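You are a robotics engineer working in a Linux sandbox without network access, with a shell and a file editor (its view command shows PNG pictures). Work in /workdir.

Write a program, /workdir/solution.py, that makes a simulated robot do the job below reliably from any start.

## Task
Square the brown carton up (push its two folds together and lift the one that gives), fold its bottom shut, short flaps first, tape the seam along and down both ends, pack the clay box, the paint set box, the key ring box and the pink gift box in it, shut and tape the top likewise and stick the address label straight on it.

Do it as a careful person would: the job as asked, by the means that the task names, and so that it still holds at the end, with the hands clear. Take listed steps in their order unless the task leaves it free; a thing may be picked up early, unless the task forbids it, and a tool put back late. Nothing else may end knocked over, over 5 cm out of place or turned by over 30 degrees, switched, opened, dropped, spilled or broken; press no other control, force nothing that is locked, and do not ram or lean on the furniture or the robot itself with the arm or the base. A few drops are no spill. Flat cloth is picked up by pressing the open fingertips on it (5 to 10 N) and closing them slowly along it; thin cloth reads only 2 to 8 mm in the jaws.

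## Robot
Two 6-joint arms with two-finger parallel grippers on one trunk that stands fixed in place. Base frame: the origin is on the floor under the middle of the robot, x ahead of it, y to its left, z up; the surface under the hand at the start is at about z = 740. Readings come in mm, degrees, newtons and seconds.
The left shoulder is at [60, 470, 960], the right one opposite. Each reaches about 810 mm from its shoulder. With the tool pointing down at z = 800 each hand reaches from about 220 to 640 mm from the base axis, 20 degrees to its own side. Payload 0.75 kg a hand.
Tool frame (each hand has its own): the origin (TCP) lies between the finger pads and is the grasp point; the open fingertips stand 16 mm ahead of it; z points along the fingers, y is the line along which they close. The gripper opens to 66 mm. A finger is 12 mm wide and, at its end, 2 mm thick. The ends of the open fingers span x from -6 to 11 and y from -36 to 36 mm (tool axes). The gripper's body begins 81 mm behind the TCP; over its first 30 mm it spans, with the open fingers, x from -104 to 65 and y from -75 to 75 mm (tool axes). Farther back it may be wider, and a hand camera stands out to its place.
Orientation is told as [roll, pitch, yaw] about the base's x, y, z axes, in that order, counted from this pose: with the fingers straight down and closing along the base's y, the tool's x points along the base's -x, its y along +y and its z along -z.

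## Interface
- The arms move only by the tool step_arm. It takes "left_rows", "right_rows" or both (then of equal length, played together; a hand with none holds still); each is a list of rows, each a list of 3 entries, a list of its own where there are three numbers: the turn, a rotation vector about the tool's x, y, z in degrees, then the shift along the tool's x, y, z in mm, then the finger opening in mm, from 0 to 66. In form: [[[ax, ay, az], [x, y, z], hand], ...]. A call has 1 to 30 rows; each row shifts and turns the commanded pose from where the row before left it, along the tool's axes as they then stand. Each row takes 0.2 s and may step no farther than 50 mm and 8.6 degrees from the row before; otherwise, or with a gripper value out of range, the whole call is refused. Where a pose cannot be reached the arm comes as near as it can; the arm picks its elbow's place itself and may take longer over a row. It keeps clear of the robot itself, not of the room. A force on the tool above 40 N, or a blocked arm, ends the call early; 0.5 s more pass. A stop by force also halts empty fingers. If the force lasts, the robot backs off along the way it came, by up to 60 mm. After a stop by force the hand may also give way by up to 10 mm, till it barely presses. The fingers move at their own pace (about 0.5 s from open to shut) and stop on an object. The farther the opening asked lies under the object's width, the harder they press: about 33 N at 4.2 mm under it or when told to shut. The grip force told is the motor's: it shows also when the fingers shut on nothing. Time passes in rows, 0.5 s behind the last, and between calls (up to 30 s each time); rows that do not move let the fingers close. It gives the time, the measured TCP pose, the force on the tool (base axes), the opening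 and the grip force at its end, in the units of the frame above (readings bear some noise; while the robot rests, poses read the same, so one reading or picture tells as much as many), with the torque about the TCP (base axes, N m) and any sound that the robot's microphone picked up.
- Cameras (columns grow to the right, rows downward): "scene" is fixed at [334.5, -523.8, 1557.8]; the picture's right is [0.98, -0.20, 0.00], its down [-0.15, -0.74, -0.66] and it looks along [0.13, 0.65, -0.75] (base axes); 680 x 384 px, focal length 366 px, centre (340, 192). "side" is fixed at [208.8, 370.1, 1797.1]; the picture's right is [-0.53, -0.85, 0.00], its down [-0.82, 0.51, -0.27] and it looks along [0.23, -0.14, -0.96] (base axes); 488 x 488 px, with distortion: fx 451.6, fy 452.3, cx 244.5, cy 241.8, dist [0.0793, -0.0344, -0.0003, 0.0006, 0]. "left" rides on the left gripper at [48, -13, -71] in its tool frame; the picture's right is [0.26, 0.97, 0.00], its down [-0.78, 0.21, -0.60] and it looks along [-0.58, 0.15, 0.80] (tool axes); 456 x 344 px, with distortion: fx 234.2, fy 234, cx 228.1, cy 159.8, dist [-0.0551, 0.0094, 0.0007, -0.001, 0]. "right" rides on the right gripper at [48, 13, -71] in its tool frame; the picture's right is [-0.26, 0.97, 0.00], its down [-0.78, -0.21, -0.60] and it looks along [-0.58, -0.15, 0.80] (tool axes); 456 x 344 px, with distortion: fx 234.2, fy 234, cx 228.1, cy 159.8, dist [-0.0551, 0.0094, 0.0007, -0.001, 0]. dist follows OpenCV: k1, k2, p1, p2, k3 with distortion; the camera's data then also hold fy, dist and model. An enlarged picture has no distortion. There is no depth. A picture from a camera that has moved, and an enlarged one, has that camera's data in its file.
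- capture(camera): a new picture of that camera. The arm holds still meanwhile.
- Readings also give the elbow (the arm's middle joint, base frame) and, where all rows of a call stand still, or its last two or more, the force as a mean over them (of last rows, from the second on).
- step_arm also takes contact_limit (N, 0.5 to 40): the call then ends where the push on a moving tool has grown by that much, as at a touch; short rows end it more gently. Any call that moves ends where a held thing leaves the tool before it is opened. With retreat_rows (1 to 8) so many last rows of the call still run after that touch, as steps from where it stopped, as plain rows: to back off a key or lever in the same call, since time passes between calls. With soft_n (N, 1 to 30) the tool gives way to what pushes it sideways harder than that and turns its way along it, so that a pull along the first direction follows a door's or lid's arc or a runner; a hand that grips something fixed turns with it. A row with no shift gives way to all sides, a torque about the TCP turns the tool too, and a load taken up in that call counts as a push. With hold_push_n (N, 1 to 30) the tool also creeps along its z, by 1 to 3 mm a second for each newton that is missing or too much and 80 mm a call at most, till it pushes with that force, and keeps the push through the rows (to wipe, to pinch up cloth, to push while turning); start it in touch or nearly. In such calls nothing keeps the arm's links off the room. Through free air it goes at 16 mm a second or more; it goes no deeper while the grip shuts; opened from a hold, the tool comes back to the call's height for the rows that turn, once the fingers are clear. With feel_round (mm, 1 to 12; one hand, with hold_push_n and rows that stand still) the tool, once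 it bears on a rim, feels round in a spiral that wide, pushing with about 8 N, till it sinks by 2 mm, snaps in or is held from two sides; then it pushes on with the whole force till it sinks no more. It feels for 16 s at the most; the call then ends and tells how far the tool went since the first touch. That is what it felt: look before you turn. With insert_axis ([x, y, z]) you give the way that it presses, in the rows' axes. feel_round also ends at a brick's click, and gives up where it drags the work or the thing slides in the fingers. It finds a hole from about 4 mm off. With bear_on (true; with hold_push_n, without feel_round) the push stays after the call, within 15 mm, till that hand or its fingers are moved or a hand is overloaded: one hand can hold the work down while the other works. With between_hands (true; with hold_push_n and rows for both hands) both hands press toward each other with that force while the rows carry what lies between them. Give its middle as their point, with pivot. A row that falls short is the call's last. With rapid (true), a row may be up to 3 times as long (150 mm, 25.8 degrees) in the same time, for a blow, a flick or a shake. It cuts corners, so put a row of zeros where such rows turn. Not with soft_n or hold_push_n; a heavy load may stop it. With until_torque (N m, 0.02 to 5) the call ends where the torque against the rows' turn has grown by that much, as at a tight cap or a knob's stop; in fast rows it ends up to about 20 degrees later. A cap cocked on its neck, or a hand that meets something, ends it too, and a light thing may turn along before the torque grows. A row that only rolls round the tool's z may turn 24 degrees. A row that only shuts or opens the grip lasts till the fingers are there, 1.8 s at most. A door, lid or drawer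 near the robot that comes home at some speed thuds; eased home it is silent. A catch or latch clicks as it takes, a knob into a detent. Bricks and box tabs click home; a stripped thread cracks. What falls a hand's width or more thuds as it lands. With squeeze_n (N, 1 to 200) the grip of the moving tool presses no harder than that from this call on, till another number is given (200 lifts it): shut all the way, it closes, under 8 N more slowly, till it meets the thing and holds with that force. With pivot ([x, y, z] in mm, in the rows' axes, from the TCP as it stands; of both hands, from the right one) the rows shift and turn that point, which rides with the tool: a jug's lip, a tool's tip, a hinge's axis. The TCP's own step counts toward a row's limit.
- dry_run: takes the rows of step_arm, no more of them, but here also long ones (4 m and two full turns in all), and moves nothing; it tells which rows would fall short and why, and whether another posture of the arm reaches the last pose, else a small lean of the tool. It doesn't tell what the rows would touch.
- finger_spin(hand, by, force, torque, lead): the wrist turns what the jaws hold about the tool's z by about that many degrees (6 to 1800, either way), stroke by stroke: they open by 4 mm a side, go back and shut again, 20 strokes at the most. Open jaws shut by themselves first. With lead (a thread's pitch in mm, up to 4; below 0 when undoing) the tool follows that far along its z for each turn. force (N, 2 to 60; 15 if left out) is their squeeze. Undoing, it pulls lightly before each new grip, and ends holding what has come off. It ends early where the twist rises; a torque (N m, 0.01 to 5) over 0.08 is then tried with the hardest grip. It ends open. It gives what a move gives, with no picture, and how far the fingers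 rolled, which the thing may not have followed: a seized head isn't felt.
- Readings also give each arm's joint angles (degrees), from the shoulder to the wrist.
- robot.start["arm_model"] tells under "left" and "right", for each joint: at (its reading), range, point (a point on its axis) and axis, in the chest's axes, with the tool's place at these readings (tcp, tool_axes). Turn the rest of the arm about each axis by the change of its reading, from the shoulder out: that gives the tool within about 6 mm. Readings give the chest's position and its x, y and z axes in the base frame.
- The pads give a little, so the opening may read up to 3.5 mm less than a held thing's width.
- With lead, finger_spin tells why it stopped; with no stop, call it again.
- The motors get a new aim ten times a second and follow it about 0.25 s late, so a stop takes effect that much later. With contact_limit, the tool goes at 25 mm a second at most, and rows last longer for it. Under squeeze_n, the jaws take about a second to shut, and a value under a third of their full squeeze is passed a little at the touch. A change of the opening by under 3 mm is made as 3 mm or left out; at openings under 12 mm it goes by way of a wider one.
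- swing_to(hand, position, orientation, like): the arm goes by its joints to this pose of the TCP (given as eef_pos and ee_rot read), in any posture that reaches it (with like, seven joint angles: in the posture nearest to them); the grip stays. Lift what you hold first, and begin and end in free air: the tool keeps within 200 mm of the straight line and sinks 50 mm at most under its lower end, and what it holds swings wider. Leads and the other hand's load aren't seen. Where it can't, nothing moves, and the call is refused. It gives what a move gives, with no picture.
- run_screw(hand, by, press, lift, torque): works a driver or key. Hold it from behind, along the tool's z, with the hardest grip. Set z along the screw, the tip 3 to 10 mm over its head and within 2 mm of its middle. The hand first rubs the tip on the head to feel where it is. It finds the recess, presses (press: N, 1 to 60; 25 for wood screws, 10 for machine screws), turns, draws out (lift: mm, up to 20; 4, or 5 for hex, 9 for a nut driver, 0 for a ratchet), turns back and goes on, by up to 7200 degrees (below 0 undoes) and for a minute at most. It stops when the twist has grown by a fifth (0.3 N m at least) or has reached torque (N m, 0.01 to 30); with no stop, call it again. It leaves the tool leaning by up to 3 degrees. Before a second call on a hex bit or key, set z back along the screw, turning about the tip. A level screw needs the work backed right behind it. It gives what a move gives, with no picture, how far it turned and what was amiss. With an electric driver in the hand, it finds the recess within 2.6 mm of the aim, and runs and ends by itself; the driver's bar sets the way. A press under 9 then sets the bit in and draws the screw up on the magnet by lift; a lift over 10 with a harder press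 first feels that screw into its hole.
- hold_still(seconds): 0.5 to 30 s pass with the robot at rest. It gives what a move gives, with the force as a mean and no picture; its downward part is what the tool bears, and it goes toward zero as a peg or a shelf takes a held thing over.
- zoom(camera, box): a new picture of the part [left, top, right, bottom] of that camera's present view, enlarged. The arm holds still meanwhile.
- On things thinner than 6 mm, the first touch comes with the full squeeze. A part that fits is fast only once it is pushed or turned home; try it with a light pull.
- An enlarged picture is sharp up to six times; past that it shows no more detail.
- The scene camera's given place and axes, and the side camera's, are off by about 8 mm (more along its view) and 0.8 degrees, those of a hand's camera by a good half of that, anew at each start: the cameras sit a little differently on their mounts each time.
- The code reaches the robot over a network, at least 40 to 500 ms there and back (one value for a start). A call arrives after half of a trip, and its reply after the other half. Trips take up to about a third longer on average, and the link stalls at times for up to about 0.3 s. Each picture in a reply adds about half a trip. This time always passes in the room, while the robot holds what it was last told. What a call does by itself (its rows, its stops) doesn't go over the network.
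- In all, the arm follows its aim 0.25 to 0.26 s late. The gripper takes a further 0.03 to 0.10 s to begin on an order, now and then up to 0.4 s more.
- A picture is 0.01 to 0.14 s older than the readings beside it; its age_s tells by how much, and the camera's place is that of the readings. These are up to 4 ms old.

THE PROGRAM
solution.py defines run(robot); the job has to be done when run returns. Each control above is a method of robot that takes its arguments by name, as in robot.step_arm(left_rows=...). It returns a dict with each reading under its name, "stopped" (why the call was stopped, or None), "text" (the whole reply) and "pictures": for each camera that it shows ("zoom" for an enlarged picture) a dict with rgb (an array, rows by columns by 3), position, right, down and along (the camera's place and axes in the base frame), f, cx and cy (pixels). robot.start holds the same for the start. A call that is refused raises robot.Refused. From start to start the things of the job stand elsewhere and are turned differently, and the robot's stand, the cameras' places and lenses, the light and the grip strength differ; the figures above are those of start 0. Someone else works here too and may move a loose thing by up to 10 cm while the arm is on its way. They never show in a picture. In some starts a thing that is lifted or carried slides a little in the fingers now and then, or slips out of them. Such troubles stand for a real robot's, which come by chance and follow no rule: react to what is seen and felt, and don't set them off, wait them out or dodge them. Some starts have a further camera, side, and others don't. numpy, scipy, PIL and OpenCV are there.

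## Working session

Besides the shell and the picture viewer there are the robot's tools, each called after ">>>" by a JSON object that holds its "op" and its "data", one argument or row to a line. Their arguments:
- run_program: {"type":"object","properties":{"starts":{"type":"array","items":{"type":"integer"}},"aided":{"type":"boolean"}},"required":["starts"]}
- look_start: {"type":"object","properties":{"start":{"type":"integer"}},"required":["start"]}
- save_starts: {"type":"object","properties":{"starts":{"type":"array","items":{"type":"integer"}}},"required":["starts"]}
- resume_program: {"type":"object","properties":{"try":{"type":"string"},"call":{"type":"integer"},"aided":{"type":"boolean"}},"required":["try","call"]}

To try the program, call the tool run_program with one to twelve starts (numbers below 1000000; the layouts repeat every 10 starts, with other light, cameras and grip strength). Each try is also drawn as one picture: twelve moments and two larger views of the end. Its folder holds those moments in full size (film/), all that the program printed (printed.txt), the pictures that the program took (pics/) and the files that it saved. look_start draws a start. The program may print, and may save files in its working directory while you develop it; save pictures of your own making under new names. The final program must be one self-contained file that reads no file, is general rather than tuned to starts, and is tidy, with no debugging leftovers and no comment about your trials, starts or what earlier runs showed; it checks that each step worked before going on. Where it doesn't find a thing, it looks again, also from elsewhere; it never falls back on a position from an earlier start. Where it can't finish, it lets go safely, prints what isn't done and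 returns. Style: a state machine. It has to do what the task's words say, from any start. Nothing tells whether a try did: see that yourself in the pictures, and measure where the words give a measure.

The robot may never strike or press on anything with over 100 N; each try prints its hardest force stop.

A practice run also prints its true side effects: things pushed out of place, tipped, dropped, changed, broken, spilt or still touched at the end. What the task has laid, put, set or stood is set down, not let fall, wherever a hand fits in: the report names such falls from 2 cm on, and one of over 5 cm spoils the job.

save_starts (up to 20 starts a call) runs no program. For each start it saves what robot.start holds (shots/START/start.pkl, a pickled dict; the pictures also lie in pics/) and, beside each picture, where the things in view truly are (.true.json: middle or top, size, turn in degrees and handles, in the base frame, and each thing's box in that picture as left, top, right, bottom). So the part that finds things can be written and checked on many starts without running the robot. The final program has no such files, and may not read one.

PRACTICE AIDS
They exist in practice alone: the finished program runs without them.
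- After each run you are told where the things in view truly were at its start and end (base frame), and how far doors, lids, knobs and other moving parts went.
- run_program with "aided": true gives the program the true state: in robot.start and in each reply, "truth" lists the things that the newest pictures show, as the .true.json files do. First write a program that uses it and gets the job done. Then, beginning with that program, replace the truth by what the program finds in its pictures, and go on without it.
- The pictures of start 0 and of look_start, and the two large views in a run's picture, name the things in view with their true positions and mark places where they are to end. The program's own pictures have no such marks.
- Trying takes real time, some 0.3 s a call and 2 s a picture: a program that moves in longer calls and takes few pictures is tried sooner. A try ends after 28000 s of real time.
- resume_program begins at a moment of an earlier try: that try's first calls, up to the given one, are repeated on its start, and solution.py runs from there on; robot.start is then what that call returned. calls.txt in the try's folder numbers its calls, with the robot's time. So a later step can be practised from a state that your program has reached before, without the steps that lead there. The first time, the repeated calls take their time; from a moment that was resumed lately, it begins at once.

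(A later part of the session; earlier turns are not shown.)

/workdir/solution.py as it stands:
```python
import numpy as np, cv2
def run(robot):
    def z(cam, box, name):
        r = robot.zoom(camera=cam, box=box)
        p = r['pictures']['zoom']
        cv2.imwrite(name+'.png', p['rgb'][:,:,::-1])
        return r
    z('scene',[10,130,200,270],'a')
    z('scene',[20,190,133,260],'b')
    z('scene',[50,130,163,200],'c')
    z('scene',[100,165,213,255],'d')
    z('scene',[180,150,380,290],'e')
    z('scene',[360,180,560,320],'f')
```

View /workdir/pics/m.png

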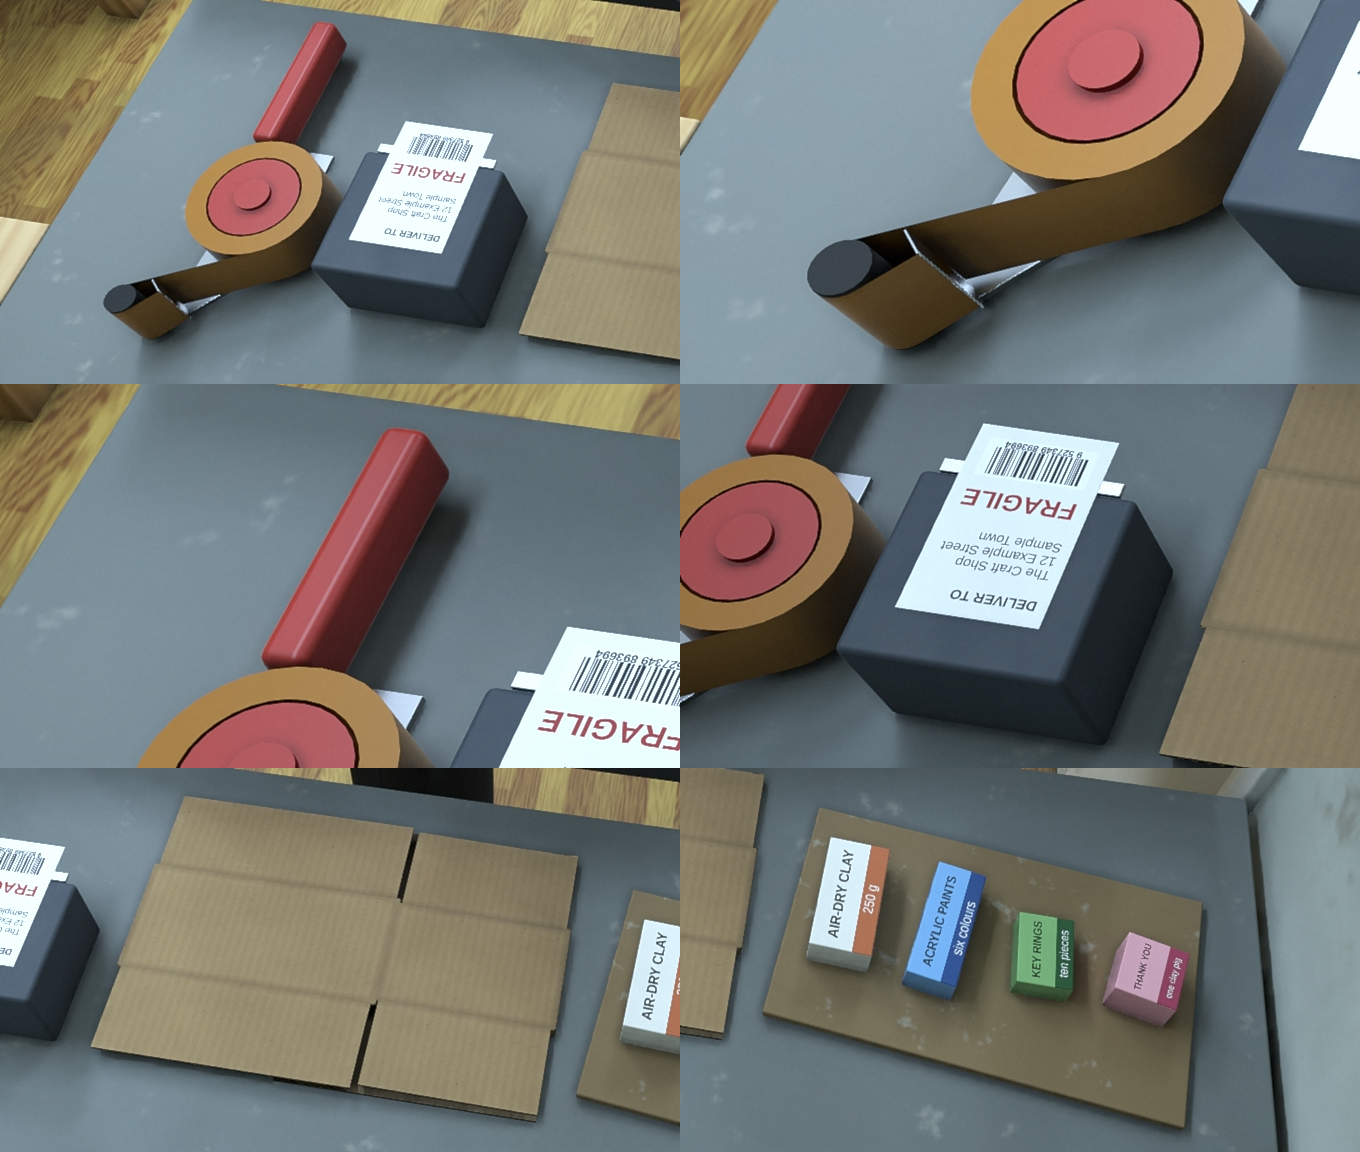

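View /workdir/runs/003_start8/film.png

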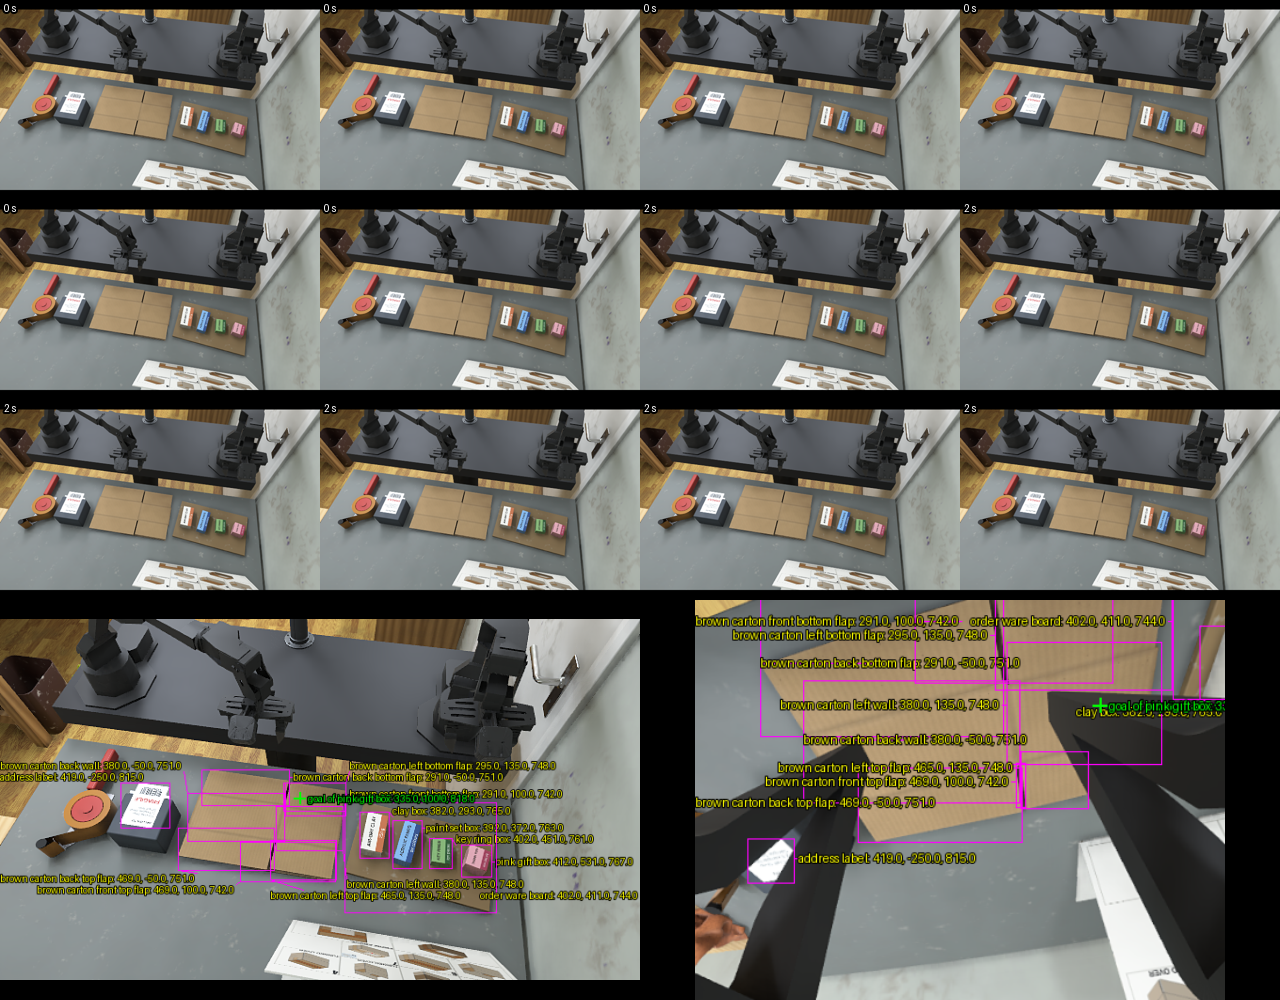

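```bash
mkdir -p /workdir/dev && cd /workdir/dev && cat > kin.py <<'EOF'
import numpy as np, cv2, math, time
from scipy.spatial.transform import Rotation as Rot
A = lambda *v: np.array(v, float)
DOWN = np.diag([-1., 1., -1.])
def unit(v):
    v = np.asarray(v, float); return v / np.linalg.norm(v)
def rot(axis, deg):
    return cv2.Rodrigues(unit(axis) * math.radians(deg))[0]
def rotvec(R):
    return np.degrees(Rot.from_matrix(R).as_rotvec())
def from_rotvec(v):
    return cv2.Rodrigues(np.radians(np.asarray(v, float)))[0]
def from_rpy(rpy):
    return Rot.from_euler('xyz', rpy, degrees=True).as_matrix() @ DOWN
def to_rpy(R):
    return Rot.from_matrix(R @ DOWN).as_euler('xyz', degrees=True)
X, Y, Z = np.eye(3)
def aim(z, y):
    z = unit(z); y = unit(np.asarray(y, float) - z * np.dot(y, z))
    return np.column_stack([np.cross(y, z), y, z])
def aimx(z, x):
    z = unit(z); x = unit(np.asarray(x, float) - z * np.dot(x, z))
    return np.column_stack([x, np.cross(z, x), z])
SH = {'left': A(60, 470, 960), 'right': A(60, -470, 960)}
SG = {'left': -1., 'right': 1.}
L1, L2, L3, BEND = 305.9, 300., 199.8, 11.31
LIM = np.array([[-175, 175], [-104, 70], [2, 178], [-175, 175], [-105, 126], [-175, 175]], float)
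BASE = np.array([[0, 0, 1], [0, 1, 0], [-1, 0, 0]], float)
def fk(side, q, links=False):
    s = SG[side]
    R1 = rot(Z, s * q[0])
    elbow = SH[side] + R1 @ rot(Y, q[1] + BEND) @ Z * L1
    R3 = R1 @ rot(Y, q[1] + q[2] - 90)
    wrist = elbow + R3 @ X * L2
    R = R3 @ rot(X, s * q[3]) @ rot(Y, q[4]) @ rot(X, s * q[5]) @ BASE
    p = wrist + R[:, 2] * L3
    return (p, R, elbow, wrist) if links else (p, R)
def ik(side, p, R):
    """all elbow-up solutions (two wrist branches); none when out of reach"""
    s = SG[side]
    w = p - R[:, 2] * L3 - SH[side]
    r, d = math.hypot(w[0], w[1]), np.linalg.norm(w)
    if d > L1 + L2 - 0.5 or d < 60: return []
    az = math.degrees(math.atan2(w[1], w[0]))
    a = math.degrees(math.acos((L1 * L1 + d * d - L2 * L2) / (2 * L1 * d)))
    b = math.degrees(math.acos((L1 * L1 + L2 * L2 - d * d) / (2 * L1 * L2)))
    q2 = math.degrees(math.atan2(r, w[2])) - a - BEND
    q3 = 180 - b + BEND
    M = (rot(Z, az) @ rot(Y, q2 + q3 - 90)).T @ R @ BASE.T
    out = []
    for g in (1, -1):
        q5 = g * math.degrees(math.acos(np.clip(M[0, 0], -1, 1)))
        q4 = math.degrees(math.atan2(g * M[1, 0], -g * M[2, 0]))
        q6 = math.degrees(math.atan2(g * M[0, 1], g * M[0, 2]))
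        out.append(A(s * az, q2, q3, s * q4, q5, s * q6))
    return out
def margin(q):
    return float(np.min(np.minimum(q - LIM[:, 0], LIM[:, 1] - q)))
def q6(q7):
    return np.delete(np.asarray(q7, float), 2)
EOF
python3 -c "
from kin import *
import pickle
for i in (0,1,3):
  s=pickle.load(open(f'../shots/{i}/start.pkl','rb'))
  for side in ('left','right'):
    q=q6(s['arm_model'][side]['at']); p,R=fk(side,q)
    print(p.round(1),s[side+'_eef_pos'],to_rpy(R).round(1),s[side+'_ee_rot'],[x.round(1) for x in ik(side,p,R)][0],q)
"
cat > t1.py <<'EOF'
def run(robot):
    s = robot.start
    def show(r, side='right'):
        print(r['time_s'], r['stopped'], r[side+'_eef_pos'], r[side+'_ee_rot'], r[side+'_force'], r[side+'_joint angles'], r[side+'_opening'], list(r['pictures']), round(time.time()-t0,2))
    t0=time.time()
    show(s)
    r = robot.step_arm(right_rows=[[[0,0,0],[0,0,0],66]])
    print(r['text']); print(r.keys()); show(r)
    for i in range(3):
        r = robot.step_arm(right_rows=[[[0,0,0],[0,0,0],66]]); show(r)
    for i in range(4):
        r = robot.step_arm(right_rows=[[[0,0,0],[0,0,-3],66]]); show(r)
    for i in range(4):
        r = robot.step_arm(right_rows=[[[0,0,0],[0,0,3],66]]); show(r)
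    r = robot.step_arm(right_rows=[[[0,0,0],[0,0,-30],66]]*2); show(r)
    r = robot.step_arm(right_rows=[[[0,0,8],[0,45,0],66]]*3); show(r)
    r = robot.step_arm(right_rows=[[[0,0,-8],[0,0,0],66]]*3); show(r)
    r = robot.dry_run(right_rows=[[[0,0,0],[-400,0,0],66]]); print(r['text'], r.keys())
    def view(name, tgt, z, x, d):
        R = aimx(z, x)
        # camera looks at tgt
        al = R @ A(-0.58,-0.15,0.80)
        cam = A(*tgt) - al*d
        p = cam - R @ A(48,13,-71)
        try:
            r = robot.swing_to(hand='right', position=p.round(1).tolist(), orientation=to_rpy(R).round(2).tolist())
        except robot.Refused as e:
            print('refused', name, e); return
        print('want', p.round(1), to_rpy(R).round(1)); show(r)
        r = robot.capture(camera='right'); show(r)
        cv2.imwrite(name+'.png', r['pictures']['right']['rgb'][:,:,::-1])
        r = robot.zoom(camera='right', box=[114,40,342,212])
        cv2.imwrite(name+'z.png', r['pictures']['zoom']['rgb'][:,:,::-1])
    view('a',(470,-405,790),(-0.55,0,-0.83),(-1,0,0),290)
    view('b',(560,-420,790),(-0.55,0,-0.83),(-1,0,0),230)
    view('c',(400,-420,790),(0,0,-1),(-1,0,0),250)
    view('d',(480,-405,790),(0,0.1,-1),(0,-1,0),270)
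    view('e',(480,-405,790),(0,-0.1,-1),(0,1,0),290)
    view('f',(430,-250,810),(0.2,0,-1),(-1,0,0),250)
    print(r.keys())
EOF
cat kin.py t1.py > ../solution.py
```

```text
[ 337.   309.1 1057.4] [336.7, 309.5, 1057.7] [ 0.3  0.8 -0.1] [0.3, 0.7, -0.1] [30.1 -6.9 98.4  0.1 89.3 30. ] [ 3.009e+01 -6.940e+00  9.844e+01  8.000e-02  8.932e+01  2.997e+01]
[ 288.3  -19.7 1075.7] [288.2, -20.0, 1075.9] [-0.9  0.5  0.3] [-0.9, 0.4, 0.2] [ 63.1  37.8  29.7   0.  113.5  62.8] [6.3110e+01 3.7780e+01 2.9650e+01 2.0000e-02 1.1354e+02 6.2840e+01]
[ 401.2  431.2 1036.5] [401.0, 431.1, 1036.6] [ 0.2  0.7 -0.1] [0.2, 0.7, 0.0] [ 6.6 -2.4 97.4 -0.1 85.8  6.5] [ 6.57 -2.43 97.39 -0.13 85.8   6.52]
[ 401.2 -585.9  937.3] [400.9, -585.7, 937.4] [ 0.4  1.7 -0.1] [0.4, 1.7, -0.1] [-18.7   5.7 106.9  -0.2  69.1 -18.5] [-18.67   5.72 106.91  -0.17  69.12 -18.54]
[ 370.2  366.7 1073.6] [370.1, 366.7, 1073.7] [ 0.4  0.8 -0.2] [0.4, 0.8, -0.1] [18.5 -5.6 93.9 -0.1 92.6 18.3] [18.48 -5.64 93.92 -0.1  92.62 18.3 ]
[ 401.1 -589.6  971. ] [400.5, -589.6, 971.0] [ 0.5  1.6 -0.1] [0.5, 1.5, -0.2] [-1.930e+01  3.700e+00  1.027e+02 -1.000e-01  7.520e+01 -1.920e+01] [-1.9290e+01  3.7300e+00  1.0268e+02 -6.0000e-02  7.5230e+01 -1.9170e+01]
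```

>>> {"op": "run_program", "data": {
  "starts": [1],
  "aided": true
}}

```text
start 1: the program crashed; ended at 16 s after 18 calls; force stops 0; side effects: none; picture: runs/004_start1/film.png
truly, at the start (base frame, mm): brown carton middle [430.0, 100.0, 742.0], turned -90.0 degrees; clay box middle [463.0, 557.0, 765.0], turned -4.0 degrees; brown carton inside top [385.0, 100.0, 818.0], turned -90.0 degrees; paint set box middle [453.0, 478.0, 763.0], turned -11.0 degrees; key ring box middle [443.0, 399.0, 761.0], turned -1.0 degrees; pink gift box middle [433.0, 319.0, 767.0], turned -14.0 degrees; address label middle [469.0, -250.0, 815.0], turned -90.0 degrees; red tape gun middle [455.0, -405.0, 769.0], turned 0.0 degrees; order ware board middle [443.0, 439.0, 744.0], turned -7.0 degrees; orange t-shirt middle [694.0, -658.0, 772.0], its own corners (two of the hem, then the upper outer ends) [[690.0, -579.0, 741.0], [698.0, -651.0, 741.0], [596.0, -707.0, 741.0], [771.0, -603.0, 741.0]], the middle of its top edge [672.0, -742.0, 745.0], 21% lying open; label feeder middle [495.0, -250.0, 777.0], turned -90.0 degrees; door lever middle [89.0, 671.0, 1021.0], turned to -0.0 degrees (shut 0.0, open 40.0); carton leaflet middle [755.0, 350.0, 873.0], turned -90.0 degrees; brown carton left wall middle [430.0, 135.0, 748.0], turned to 2.0 degrees (shut 90.0, open 0.0); brown carton left bottom flap middle [345.0, 135.0, 748.0], turned to 0.0 degrees (shut 90.0, open 0.0); brown carton left top flap middle [515.0, 135.0, 748.0], turned to 0.0 degrees (shut 90.0, open 0.0)
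truly, at the end (base frame, mm): brown carton middle [430.0, 100.0, 742.0], turned -90.0 degrees; clay box middle [463.0, 557.0, 765.0], turned -4.0 degrees; brown carton inside top [385.0, 100.0, 818.0], turned -90.0 degrees; paint set box middle [453.0, 478.0, 763.0], turned -11.0 degrees; key ring box middle [443.0, 399.0, 761.0], turned -1.0 degrees; pink gift box middle [433.0, 319.0, 767.0], turned -14.0 degrees; address label middle [469.0, -250.0, 815.0], turned -90.0 degrees; red tape gun middle [455.0, -405.0, 769.0], turned 0.0 degrees; label feeder middle [495.0, -250.0, 777.0], turned -90.0 degrees; order ware board middle [443.0, 439.0, 744.0], turned -7.0 degrees; brown carton right wall middle [430.0, -85.0, 744.0], turned to 2.0 degrees (shut 90.0, open 0.0); brown carton right bottom flap middle [345.0, -85.0, 744.0], turned to -0.0 degrees (shut 90.0, open 0.0); door lever middle [89.0, 671.0, 1021.0], turned to -0.0 degrees (shut 0.0, open 40.0); brown carton back wall middle [430.0, -50.0, 751.0], turned to 178.0 degrees (shut 90.0, open 0.0); brown carton back top flap middle [519.0, -50.0, 751.0], turned to 0.0 degrees (shut 90.0, open 0.0); carton leaflet middle [755.0, 350.0, 873.0], turned -90.0 degrees
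truly, parts that move: door lever turns from 0 (shut) to 40 (open) degrees: -0 at the start, -0 to -0 on the way, -0 at the end; brown carton left wall turns from 90 (shut) to 0 (open) degrees: 2 at the start, 2 to 2 on the way, 2 at the end; brown carton left bottom flap turns from 90 (shut) to 0 (open) degrees: 0 at the start, 0 to 0 on the way, 0 at the end; brown carton left top flap turns from 90 (shut) to 0 (open) degrees: 0 at the start, 0 to 0 on the way, 0 at the end; brown carton back wall turns from 90 (shut) to 0 (open) degrees: 178 at the start, 178 to 178 on the way, 178 at the end; brown carton back top flap turns from 90 (shut) to 0 (open) degrees: 0 at the start, 0 to 0 on the way, 0 at the end; brown carton back bottom flap turns from 90 (shut) to 0 (open) degrees: 0 at the start, 0 to 0 on the way, 0 at the end; brown carton right wall turns from 90 (shut) to 0 (open) degrees: 2 at the start, 2 to 2 on the way, 2 at the end
 [-18.7, 5.7, 0.0, 106.9, -0.1, 69.2, -18.5] 66.1 [] 3.48
5.3 None [399.3, -584.9, 938.7] [0.6, 2.2, -0.1] [-1.2, 0.3, -4.8] [-18.7, 5.7, 0.0, 106.7, -0.1, 69.9, -18.5] 66.1 [] 4.11
6.2 None [399.4, -585.0, 940.4] [0.7, 2.4, -0.1] [0.2, -0.5, -4.9] [-18.7, 5.7, 0.0, 106.4, -0.1, 70.5, -18.5] 66.1 [] 4.95
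7.1 None [399.6, -585.1, 942.4] [0.7, 2.5, -0.1] [1.0, -0.8, -5.8] [-18.7, 5.7, 0.0, 106.0, -0.1, 71.0, -18.5] 66.1 [] 5.7
8.0 None [399.8, -585.1, 942.7] [0.7, 2.5, -0.1] [3.0, -0.9, -1.1] [-18.7, 5.6, 0.0, 106.0, -0.1, 71.0, -18.5] 66.1 [] 6.39
8.9 None [401.1, -585.5, 942.6] [0.6, 2.0, -0.1] [6.1, -1.9, 1.2] [-18.7, 5.6, 0.0, 106.0, -0.1, 70.5, -18.5] 66.1 [] 7.01
9.8 None [401.4, -585.9, 941.5] [0.5, 1.8, -0.1] [6.1, -2.0, 2.0] [-18.7, 5.6, 0.0, 106.2, -0.1, 70.1, -18.5] 66.1 [] 7.58
10.6 None [400.7, -585.7, 938.3] [0.4, 1.7, -0.1] [4.2, -1.3, 2.3] [-18.7, 5.6, 0.0, 106.9, -0.1, 69.3, -18.5] 66.1 [] 8.16
11.7 None [402.5, -584.6, 990.1] [0.8, 2.6, -0.1] [1.4, -1.5, -5.0] [-18.4, 3.5, 0.0, 99.2, -0.1, 80.0, -18.4] 66.1 [] 9.09
13.0 None [417.6, -454.9, 997.0] [-0.5, 1.4, -23.8] [-6.6, 0.0, -3.0] [2.3, 1.9, 0.0, 99.8, 0.2, 79.8, 26.0] 66.1 [] 9.95
14.2 None [419.8, -454.3, 997.5] [0.1, 1.7, -0.7] [-8.2, -1.4, -3.1] [2.4, 2.4, 0.0, 99.1, 0.2, 80.2, 3.0] 66.1 [] 10.84
right hand would fall short: row 1 (row 1: the arm is stretched; short by 210.0 mm and 0.0 degrees; no clear posture reaches the last pose from here) dict_keys(['stopped', 'text', 'right hand would fall short', 'truth', 'pictures'])
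want [ 458.7 -374.5  990.6] [ 0.  33.5  0. ]
16.1 None [457.3, -375.5, 985.7] [-0.3, 34.0, -0.1] [-12.4, -2.3, -2.6] [10.6, 34.5, 0.0, 59.9, 6.5, 119.2, 12.0] 66.1 [] 12.65
Traceback (most recent call last):
  File "solution.py", line 94, in run
    view('a',(470,-405,790),(-0.55,0,-0.83),(-1,0,0),290)
    ~~~~^^^^^^^^^^^^^^^^^^^^^^^^^^^^^^^^^^^^^^^^^^^^^^^^^
  File "solution.py", line 90, in view
    r = robot.capture(camera='right'); show(r)
                                       ~~~~^^^
  File "solution.py", line 64, in show
    print(r['time_s'], r['stopped'], r[side+'_eef_pos'], r[side+'_ee_rot'], r[side+'_force'], r[side+'_joint angles'], r[side+'_opening'], list(r['pictures']), round(time.time()-t0,2))
          ~^^^^^^^^^^
KeyError: 'time_s'
```

```bash
cd /workdir/runs/004_start1; python3 -c "
import cv2, numpy as np, os
im=lambda n: cv2.imread(n+'.png') if os.path.exists(n+'.png') else np.zeros((344,456,3),np.uint8)
g=np.vstack([np.hstack([im(a) for a in row]) for row in [('a','b','c'),('az','bz','cz'),('d','e','f'),('dz','ez','fz')]])
cv2.imwrite('/workdir/pics/m.png',g)"
```

```text
(no output)
```

View /workdir/pics/m.png

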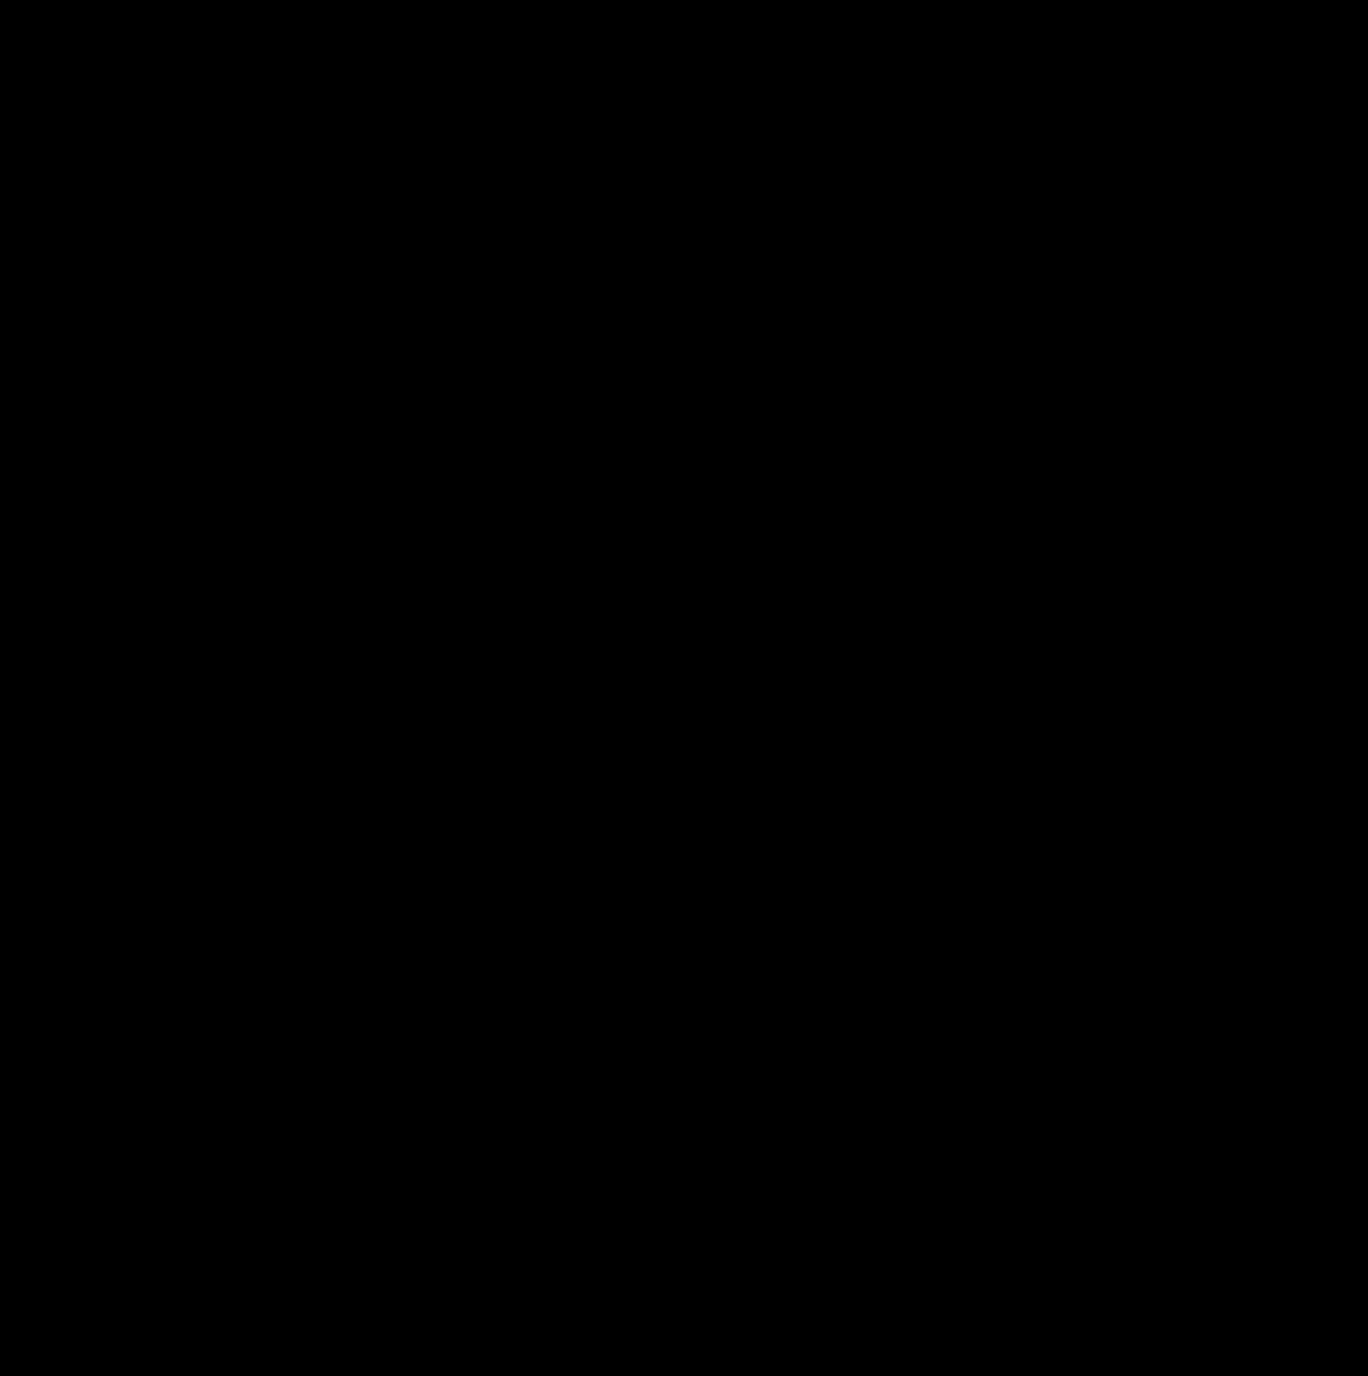

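```bash
cd /workdir/dev; head -30 ../runs/004_start1/printed.txt | cut -c1-400; python3 - <<'EOF'
s=open('t1.py').read()
a=s.index("    r = robot.step_arm(right_rows=[[[0,0,0],[0,0,0],66]])\n"); b=s.index("    def view")
s=s[:a]+s[b:]
s=s.replace("r = robot.capture(camera='right'); show(r)","r = robot.capture(camera='right'); print(round(time.time()-t0,2), [(t['name'],t) for t in r['truth'] if 'gun' in t['name']] if name=='a' else '')")
open('t1.py','w').write(s)
EOF
cat kin.py t1.py > ../solution.py
cat > mos.py <<'EOF'
import sys, cv2, numpy as np, glob, os
# usage: mos.py cols width file...   (files relative to the newest run unless they exist)
cols, w = int(sys.argv[1]), int(sys.argv[2])
run = os.environ.get('RUN')
run = glob.glob(f'/workdir/runs/{run}_*')[0] if run else sorted(glob.glob('/workdir/runs/*'), key=lambda p:int(os.path.basename(p).split('_')[0]))[-1]
fs = []
for a in sys.argv[3:]:
    g = sorted(glob.glob(a)) or sorted(glob.glob(f'{run}/{a}')) or sorted(glob.glob(f'{run}/{a}.png')) or sorted(glob.glob(f'{run}/{a}.jpg'))
    fs += g
ims = []
for f in fs:
    im = cv2.imread(f)
    if im is None: continue
    im = cv2.resize(im, (w, int(im.shape[0]*w/im.shape[1])), interpolation=cv2.INTER_AREA if im.shape[1]>w else cv2.INTER_CUBIC)
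    t = os.path.basename(f)[:-4]
    if len(set(os.path.dirname(x) for x in fs))>1: t = f.split('/runs/')[-1].split('/')[0]+' '+t
    cv2.putText(im, t, (4,14), 0, 0.45, (0,0,0), 3); cv2.putText(im, t, (4,14), 0, 0.45, (0,255,255), 1)
    ims.append(im)
rows = []
for i in range(0, len(ims), cols):
    r = ims[i:i+cols]; h = max(x.shape[0] for x in r)
    r = [np.pad(x, ((0,h-x.shape[0]),(0,0),(0,0))) for x in r] + [np.zeros((h,w,3),np.uint8)]*(cols-len(r))
    rows.append(np.hstack(r))
cv2.imwrite('/workdir/pics/m.png', np.vstack(rows)); print(run, len(ims), np.vstack(rows).shape)
EOF
```

```text
0.0 None [400.9, -585.7, 937.4] [0.4, 1.7, -0.1] [-0.3, -0.1, 0.2] [-18.7, 5.7, 0.0, 106.9, -0.2, 69.1, -18.5] 66.1 ['scene', 'right', 'left', 'side'] 0.0
time_s: 0.8
left_eef_pos: [401.0, 431.1, 1036.6]
left_ee_rot: [0.2, 0.7, 0.0]
left_force: [2.4, 0.4, 0.7]
left_mean force: [1.86, -0.32, 1.34]
left_wrist_torque: [0.04, 0.26, -0.02]
left_opening: 66.1
left_grip_force: 0.1
left_joint angles: [6.6, -2.4, 0.0, 97.4, -0.1, 85.8, 6.5]
left_elbow: [105.9, 465.0, 1262.1]
right_eef_pos: [401.0, -585.6, 937.4]
right_ee_rot: [0.4, 1.6, -0.1]
right_force: [2.6, -1.6, 0.6]
right_mean force: [2.36, -0.73, 0.89]
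right_wrist_torque: [-0.01, 0.16, 0.04]
right_opening: 66.1
right_grip_force: 0.0
right_joint angles: [-18.7, 5.7, 0.0, 106.9, -0.1, 69.1, -18.5]
right_elbow: [144.0, -499.1, 1253.0]
right joints allow a turn about the tool's z of: [190.0, -150.0]
chest position: [-0.0, -0.1, 960.0]
chest axes: [[1.0, 0.0, 0.0], [0.0, 1.0, 0.0], [0.0, 0.0, 1.0]]
dict_keys(['stopped', 'text', 'time_s', 'left_eef_pos', 'left_ee_rot', 'left_force', 'left_mean force', 'left_wrist_torque', 'left_opening', 'left_grip_force', 'left_joint angles', 'left_elbow', 'right_eef_pos', 'right_ee_rot', 'right_force', 'right_mean force', 'right_wrist_torque', 'right_opening', 'right_grip_force', 'right_joint angles', 'right_elbow', "right joints allow a turn about the tool
0.8 None [401.0, -585.6, 937.4] [0.4, 1.6, -0.1] [2.6, -1.6, 0.6] [-18.7, 5.7, 0.0, 106.9, -0.1, 69.1, -18.5] 66.1 [] 0.67
1.7 None [400.9, -585.6, 937.4] [0.4, 1.6, -0.1] [1.9, -0.5, 1.1] [-18.7, 5.7, 0.0, 106.9, -0.1, 69.1, -18.5] 66.1 [] 1.37
2.6 None [400.9, -585.6, 937.3] [0.4, 1.6, -0.1] [2.1, -0.9, -0.3] [-18.7, 5.7, 0.0, 106.9, -0.1, 69.1, -18.5] 66.1 [] 2.15
3.5 None [400.9, -585.6, 937.3] [0.4, 1.6, -0.1] [2.6, -0.6, 0.1] [-18.7, 5.7, 0.0, 106.9, -0.1, 69.1, -18.5] 66.1 [] 2.76
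4.4 None [400.6, -585.5, 937.4] [0.5, 1.7, -0.1] [-2.4, 1.0, -2.5] [-18.7, 5.7, 0.0, 106.9, -0.1, 69.2, -18.5] 66.1 [] 3.48
5.3 None [399.3, -584.9, 938.7] [0.6, 2.2, -0.1] [-1.2, 0.3, -4.8] [-18.7, 5.7, 0.0, 106.7, -0.1, 69.9, -18.5] 66.1 [] 4.11
```

>>> {"op": "run_program", "data": {
  "starts": [1],
  "aided": true
}}

```text
start 1: the program crashed; ended at 15 s after 16 calls; force stops 0; side effects: none; picture: runs/005_start1/film.png
truly, at the start (base frame, mm): brown carton middle [430.0, 100.0, 742.0], turned -90.0 degrees; clay box middle [463.0, 557.0, 765.0], turned -4.0 degrees; brown carton inside top [385.0, 100.0, 818.0], turned -90.0 degrees; paint set box middle [453.0, 478.0, 763.0], turned -11.0 degrees; key ring box middle [443.0, 399.0, 761.0], turned -1.0 degrees; pink gift box middle [433.0, 319.0, 767.0], turned -14.0 degrees; address label middle [469.0, -250.0, 815.0], turned -90.0 degrees; red tape gun middle [455.0, -405.0, 769.0], turned 0.0 degrees; order ware board middle [443.0, 439.0, 744.0], turned -7.0 degrees; orange t-shirt middle [694.0, -658.0, 772.0], its own corners (two of the hem, then the upper outer ends) [[690.0, -579.0, 741.0], [698.0, -651.0, 741.0], [596.0, -707.0, 741.0], [771.0, -603.0, 741.0]], the middle of its top edge [672.0, -742.0, 745.0], 21% lying open; label feeder middle [495.0, -250.0, 777.0], turned -90.0 degrees; door lever middle [89.0, 671.0, 1021.0], turned to -0.0 degrees (shut 0.0, open 40.0); carton leaflet middle [755.0, 350.0, 873.0], turned -90.0 degrees; brown carton left wall middle [430.0, 135.0, 748.0], turned to 2.0 degrees (shut 90.0, open 0.0); brown carton left bottom flap middle [345.0, 135.0, 748.0], turned to 0.0 degrees (shut 90.0, open 0.0); brown carton left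 top flap middle [515.0, 135.0, 748.0], turned to 0.0 degrees (shut 90.0, open 0.0)
truly, at the end (base frame, mm): brown carton middle [430.0, 100.0, 742.0], turned -90.0 degrees; clay box middle [463.0, 557.0, 765.0], turned -4.0 degrees; brown carton inside top [385.0, 100.0, 818.0], turned -90.0 degrees; paint set box middle [453.0, 478.0, 763.0], turned -11.0 degrees; key ring box middle [443.0, 399.0, 761.0], turned -1.0 degrees; pink gift box middle [433.0, 319.0, 767.0], turned -14.0 degrees; address label middle [469.0, -250.0, 815.0], turned -90.0 degrees; brown carton right bottom flap middle [345.0, -85.0, 744.0], turned to -0.0 degrees (shut 90.0, open 0.0); label feeder middle [495.0, -250.0, 777.0], turned -90.0 degrees; brown carton back bottom flap middle [341.0, -50.0, 751.0], turned to 0.0 degrees (shut 90.0, open 0.0); brown carton right wall middle [430.0, -85.0, 744.0], turned to 2.0 degrees (shut 90.0, open 0.0); brown carton back wall middle [430.0, -50.0, 751.0], turned to 178.0 degrees (shut 90.0, open 0.0); red tape gun middle [455.0, -405.0, 769.0], turned 0.0 degrees; order ware board middle [443.0, 439.0, 744.0], turned -7.0 degrees; brown carton right top flap middle [515.0, -85.0, 744.0], turned to -0.0 degrees (shut 90.0, open 0.0); brown carton back top flap middle [519.0, -50.0, 751.0], turned to 0.0 degrees (shut 90.0, open 0.0)
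truly, parts that move: door lever turns from 0 (shut) to 40 (open) degrees: -0 at the start, -0 to -0 on the way, -0 at the end; brown carton left wall turns from 90 (shut) to 0 (open) degrees: 2 at the start, 2 to 2 on the way, 2 at the end; brown carton left bottom flap turns from 90 (shut) to 0 (open) degrees: 0 at the start, 0 to 0 on the way, 0 at the end; brown carton left top flap turns from 90 (shut) to 0 (open) degrees: 0 at the start, 0 to 0 on the way, 0 at the end; brown carton back wall turns from 90 (shut) to 0 (open) degrees: 178 at the start, 178 to 178 on the way, 178 at the end; brown carton back top flap turns from 90 (shut) to 0 (open) degrees: 0 at the start, 0 to 0 on the way, 0 at the end; brown carton back bottom flap turns from 90 (shut) to 0 (open) degrees: 0 at the start, 0 to 0 on the way, 0 at the end; brown carton right wall turns from 90 (shut) to 0 (open) degrees: 2 at the start, 2 to 2 on the way, 2 at the end
0.0 None [400.9, -585.7, 937.4] [0.4, 1.7, -0.1] [-0.3, -0.1, 0.2] [-18.7, 5.7, 0.0, 106.9, -0.2, 69.1, -18.5] 66.1 ['scene', 'right', 'left', 'side'] 0.0
want [ 458.7 -374.5  990.6] [ 0.  33.5  0. ]
1.8 None [457.0, -375.1, 984.9] [0.0, 34.0, 0.4] [-13.5, -2.6, -2.0] [10.7, 34.4, 0.0, 60.1, 6.5, 119.0, 11.7] 66.1 [] 1.85
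2.5 [('red tape gun', {'name': 'red tape gun', 'centre': [455.0, -405.0, 769.0], 'size': [307.0, 125.0, 58.0], 'yaw': 0.0, 'tilt': 0, 'foot_top_z': [740.0, 798.0], 'handles': [[361.0, -422.0, 769.0]]})]
refused b it found no way there; nothing moved
want [ 303.  -395.5  919. ] [0. 0. 0.]
4.8 None [301.9, -396.4, 914.9] [-0.3, 1.4, -0.1] [7.3, 2.3, -0.6] [16.8, -11.5, 0.0, 131.7, 0.1, 61.2, 16.8] 66.1 [] 5.68
6.21 
want [ 452.5 -527.5  923.5] [ 0.  -5.7 90. ]
7.7 None [447.9, -526.5, 918.0] [0.8, -5.8, 89.9] [-8.3, 1.5, 0.0] [-11.1, 12.8, 0.0, 101.4, 5.9, 67.8, -103.4] 66.1 [] 8.43
8.96 
want [ 510.5 -269.4  938.2] [  0.   -5.7 -90. ]
11.9 None [507.8, -270.9, 931.3] [-1.1, -5.9, -89.8] [-11.5, -5.5, -1.7] [25.9, 31.4, 0.0, 69.1, -4.8, 83.1, 116.5] 66.1 [] 12.38
13.83 
want [ 309.6 -225.5  917.5] [  0.  -11.3   0. ]
14.4 None [308.5, -227.3, 909.1] [-1.1, -10.1, -0.2] [7.1, 7.4, -1.5] [49.1, 1.6, 0.0, 119.0, -10.3, 54.2, 55.0] 66.1 [] 15.64
16.18 
Traceback (most recent call last):
  File "solution.py", line 88, in run
    print(r.keys())
          ^
NameError: name 'r' is not defined
```

```bash
cd /workdir/dev; python3 mos.py 3 456 a b c az bz cz d e f dz ez fz
```

```text
/workdir/runs/005_start1 10 (1388, 1368, 3)
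```

View /workdir/pics/m.png

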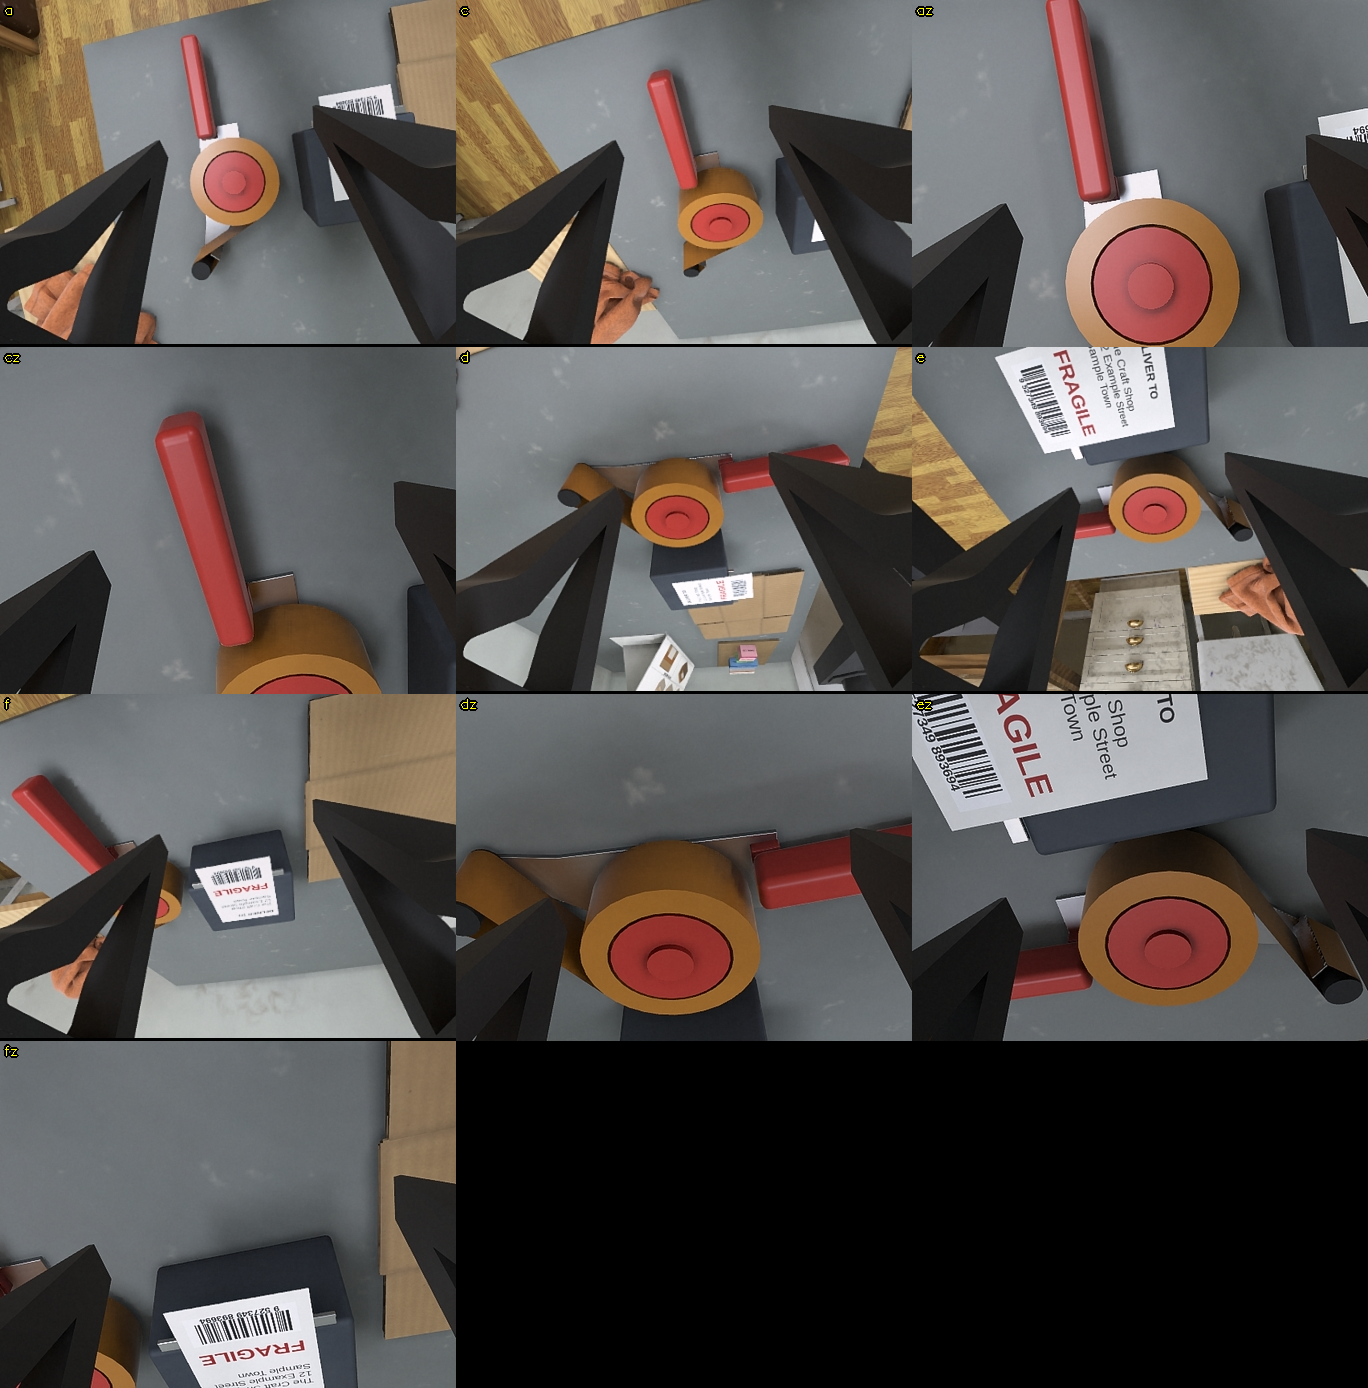

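```bash
cd /workdir/dev; cat > vis.py <<'EOF'
import json, numpy as np, cv2
def load(path):
    d = json.load(open(path[:-4]+'.json')); d['rgb'] = cv2.imread(path)[:,:,::-1].copy(); return d
def project(c, P):
    P = np.asarray(P, float); M = np.array([c['right'], c['down'], c['along']], float)
    v = (P - np.array(c['position'])) @ M.T
    x, y = v[...,0]/v[...,2], v[...,1]/v[...,2]
    if c.get('dist') is not None:
        k1,k2,p1,p2,k3 = c['dist']; r2 = x*x+y*y; g = 1+k1*r2+k2*r2*r2+k3*r2**3
        x, y = x*g+2*p1*x*y+p2*(r2+2*x*x), y*g+p1*(r2+2*y*y)+2*p2*x*y
    return np.stack([c['f']*x+c['cx'], c.get('fy',c['f'])*y+c['cy']], -1)
def ortho(c, x0,x1,y0,y1,z,s,grid=20):
    xs = np.arange(x0,x1,1/s); ys = np.arange(y1,y0,-1/s)
    P = np.stack(list(np.meshgrid(xs,ys))+[np.full((len(ys),len(xs)),float(z))],-1)
    uv = (project(c,P)-0.5).astype(np.float32)
    im = cv2.remap(c['rgb'],uv[...,0],uv[...,1],cv2.INTER_CUBIC)[:,:,::-1].copy()
    ov = im.copy()
    for x in range(int(np.ceil(x0/grid)*grid),x1,grid):
        u=int((x-x0)*s); cv2.line(ov,(u,0),(u,im.shape[0]),(0,255,0),1); cv2.putText(im,str(x),(u+1,10),0,0.35,(0,255,255),1)
    for y in range(int(np.ceil(y0/grid)*grid),y1,grid):
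        v=int((y1-y)*s); cv2.line(ov,(0,v),(im.shape[1],v),(0,255,0),1); cv2.putText(im,str(y),(0,v-1),0,0.35,(0,255,255),1)
    return cv2.addWeighted(im,0.8,ov,0.2,0)
EOF
ls ../runs/005_start1/pics ../runs/003_start8/pics | tr '\n' ' '; python3 -c "
from vis import *
a=ortho(load('../runs/005_start1/pics/001_right.png'),290,630,-490,-320,795,2)
b=ortho(load('../runs/003_start8/pics/001_zoom.png'),240,580,-490,-320,795,2)
c=ortho(load('../runs/003_start8/pics/002_zoom.png'),460,596,-480,-412,793,5,10)
d=ortho(load('../runs/002_start4/pics/005_zoom.png'),510,646,-480,-412,793,5,10)
cv2.imwrite('../pics/m.png',np.vstack([np.hstack([a,b]),np.hstack([c,d])]))"
```

```text
../runs/003_start8/pics: 000_left.json 000_left.png 000_right.json 000_right.png 000_scene.json 000_scene.png 000_side.json 000_side.png 001_zoom.json 001_zoom.png 002_zoom.json 002_zoom.png 003_zoom.json 003_zoom.png 004_zoom.json 004_zoom.png 005_zoom.json 005_zoom.png 006_zoom.json 006_zoom.png  ../runs/005_start1/pics: 000_left.json 000_left.png 000_right.json 000_right.png 000_scene.json 000_scene.png 000_side.json 000_side.png 002_right.json 002_right.png 003_zoom.json 003_zoom.png 006_right.json 006_right.png 007_zoom.json 007_zoom.png 010_right.json 010_right.png 011_zoom.json 011_zoom.png 014_right.json 014_right.png 015_zoom.json 015_zoom.png 017_right.json 017_right.png 018_zoom.json 018_zoom.png Traceback (most recent call last):
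  File "<string>", line 3, in <module>
    a=ortho(load('../runs/005_start1/pics/001_right.png'),290,630,-490,-320,795,2)
            ~~~~^^^^^^^^^^^^^^^^^^^^^^^^^^^^^^^^^^^^^^^^^
  File "/workdir/dev/vis.py", line 3, in load
    d = json.load(open(path[:-4]+'.json')); d['rgb'] = cv2.imread(path)[:,:,::-1].copy(); return d
                  ~~~~^^^^^^^^^^^^^^^^^^^
FileNotFoundError: [Errno 2] No such file or directory: '../runs/005_start1/pics/001_right.json'
```

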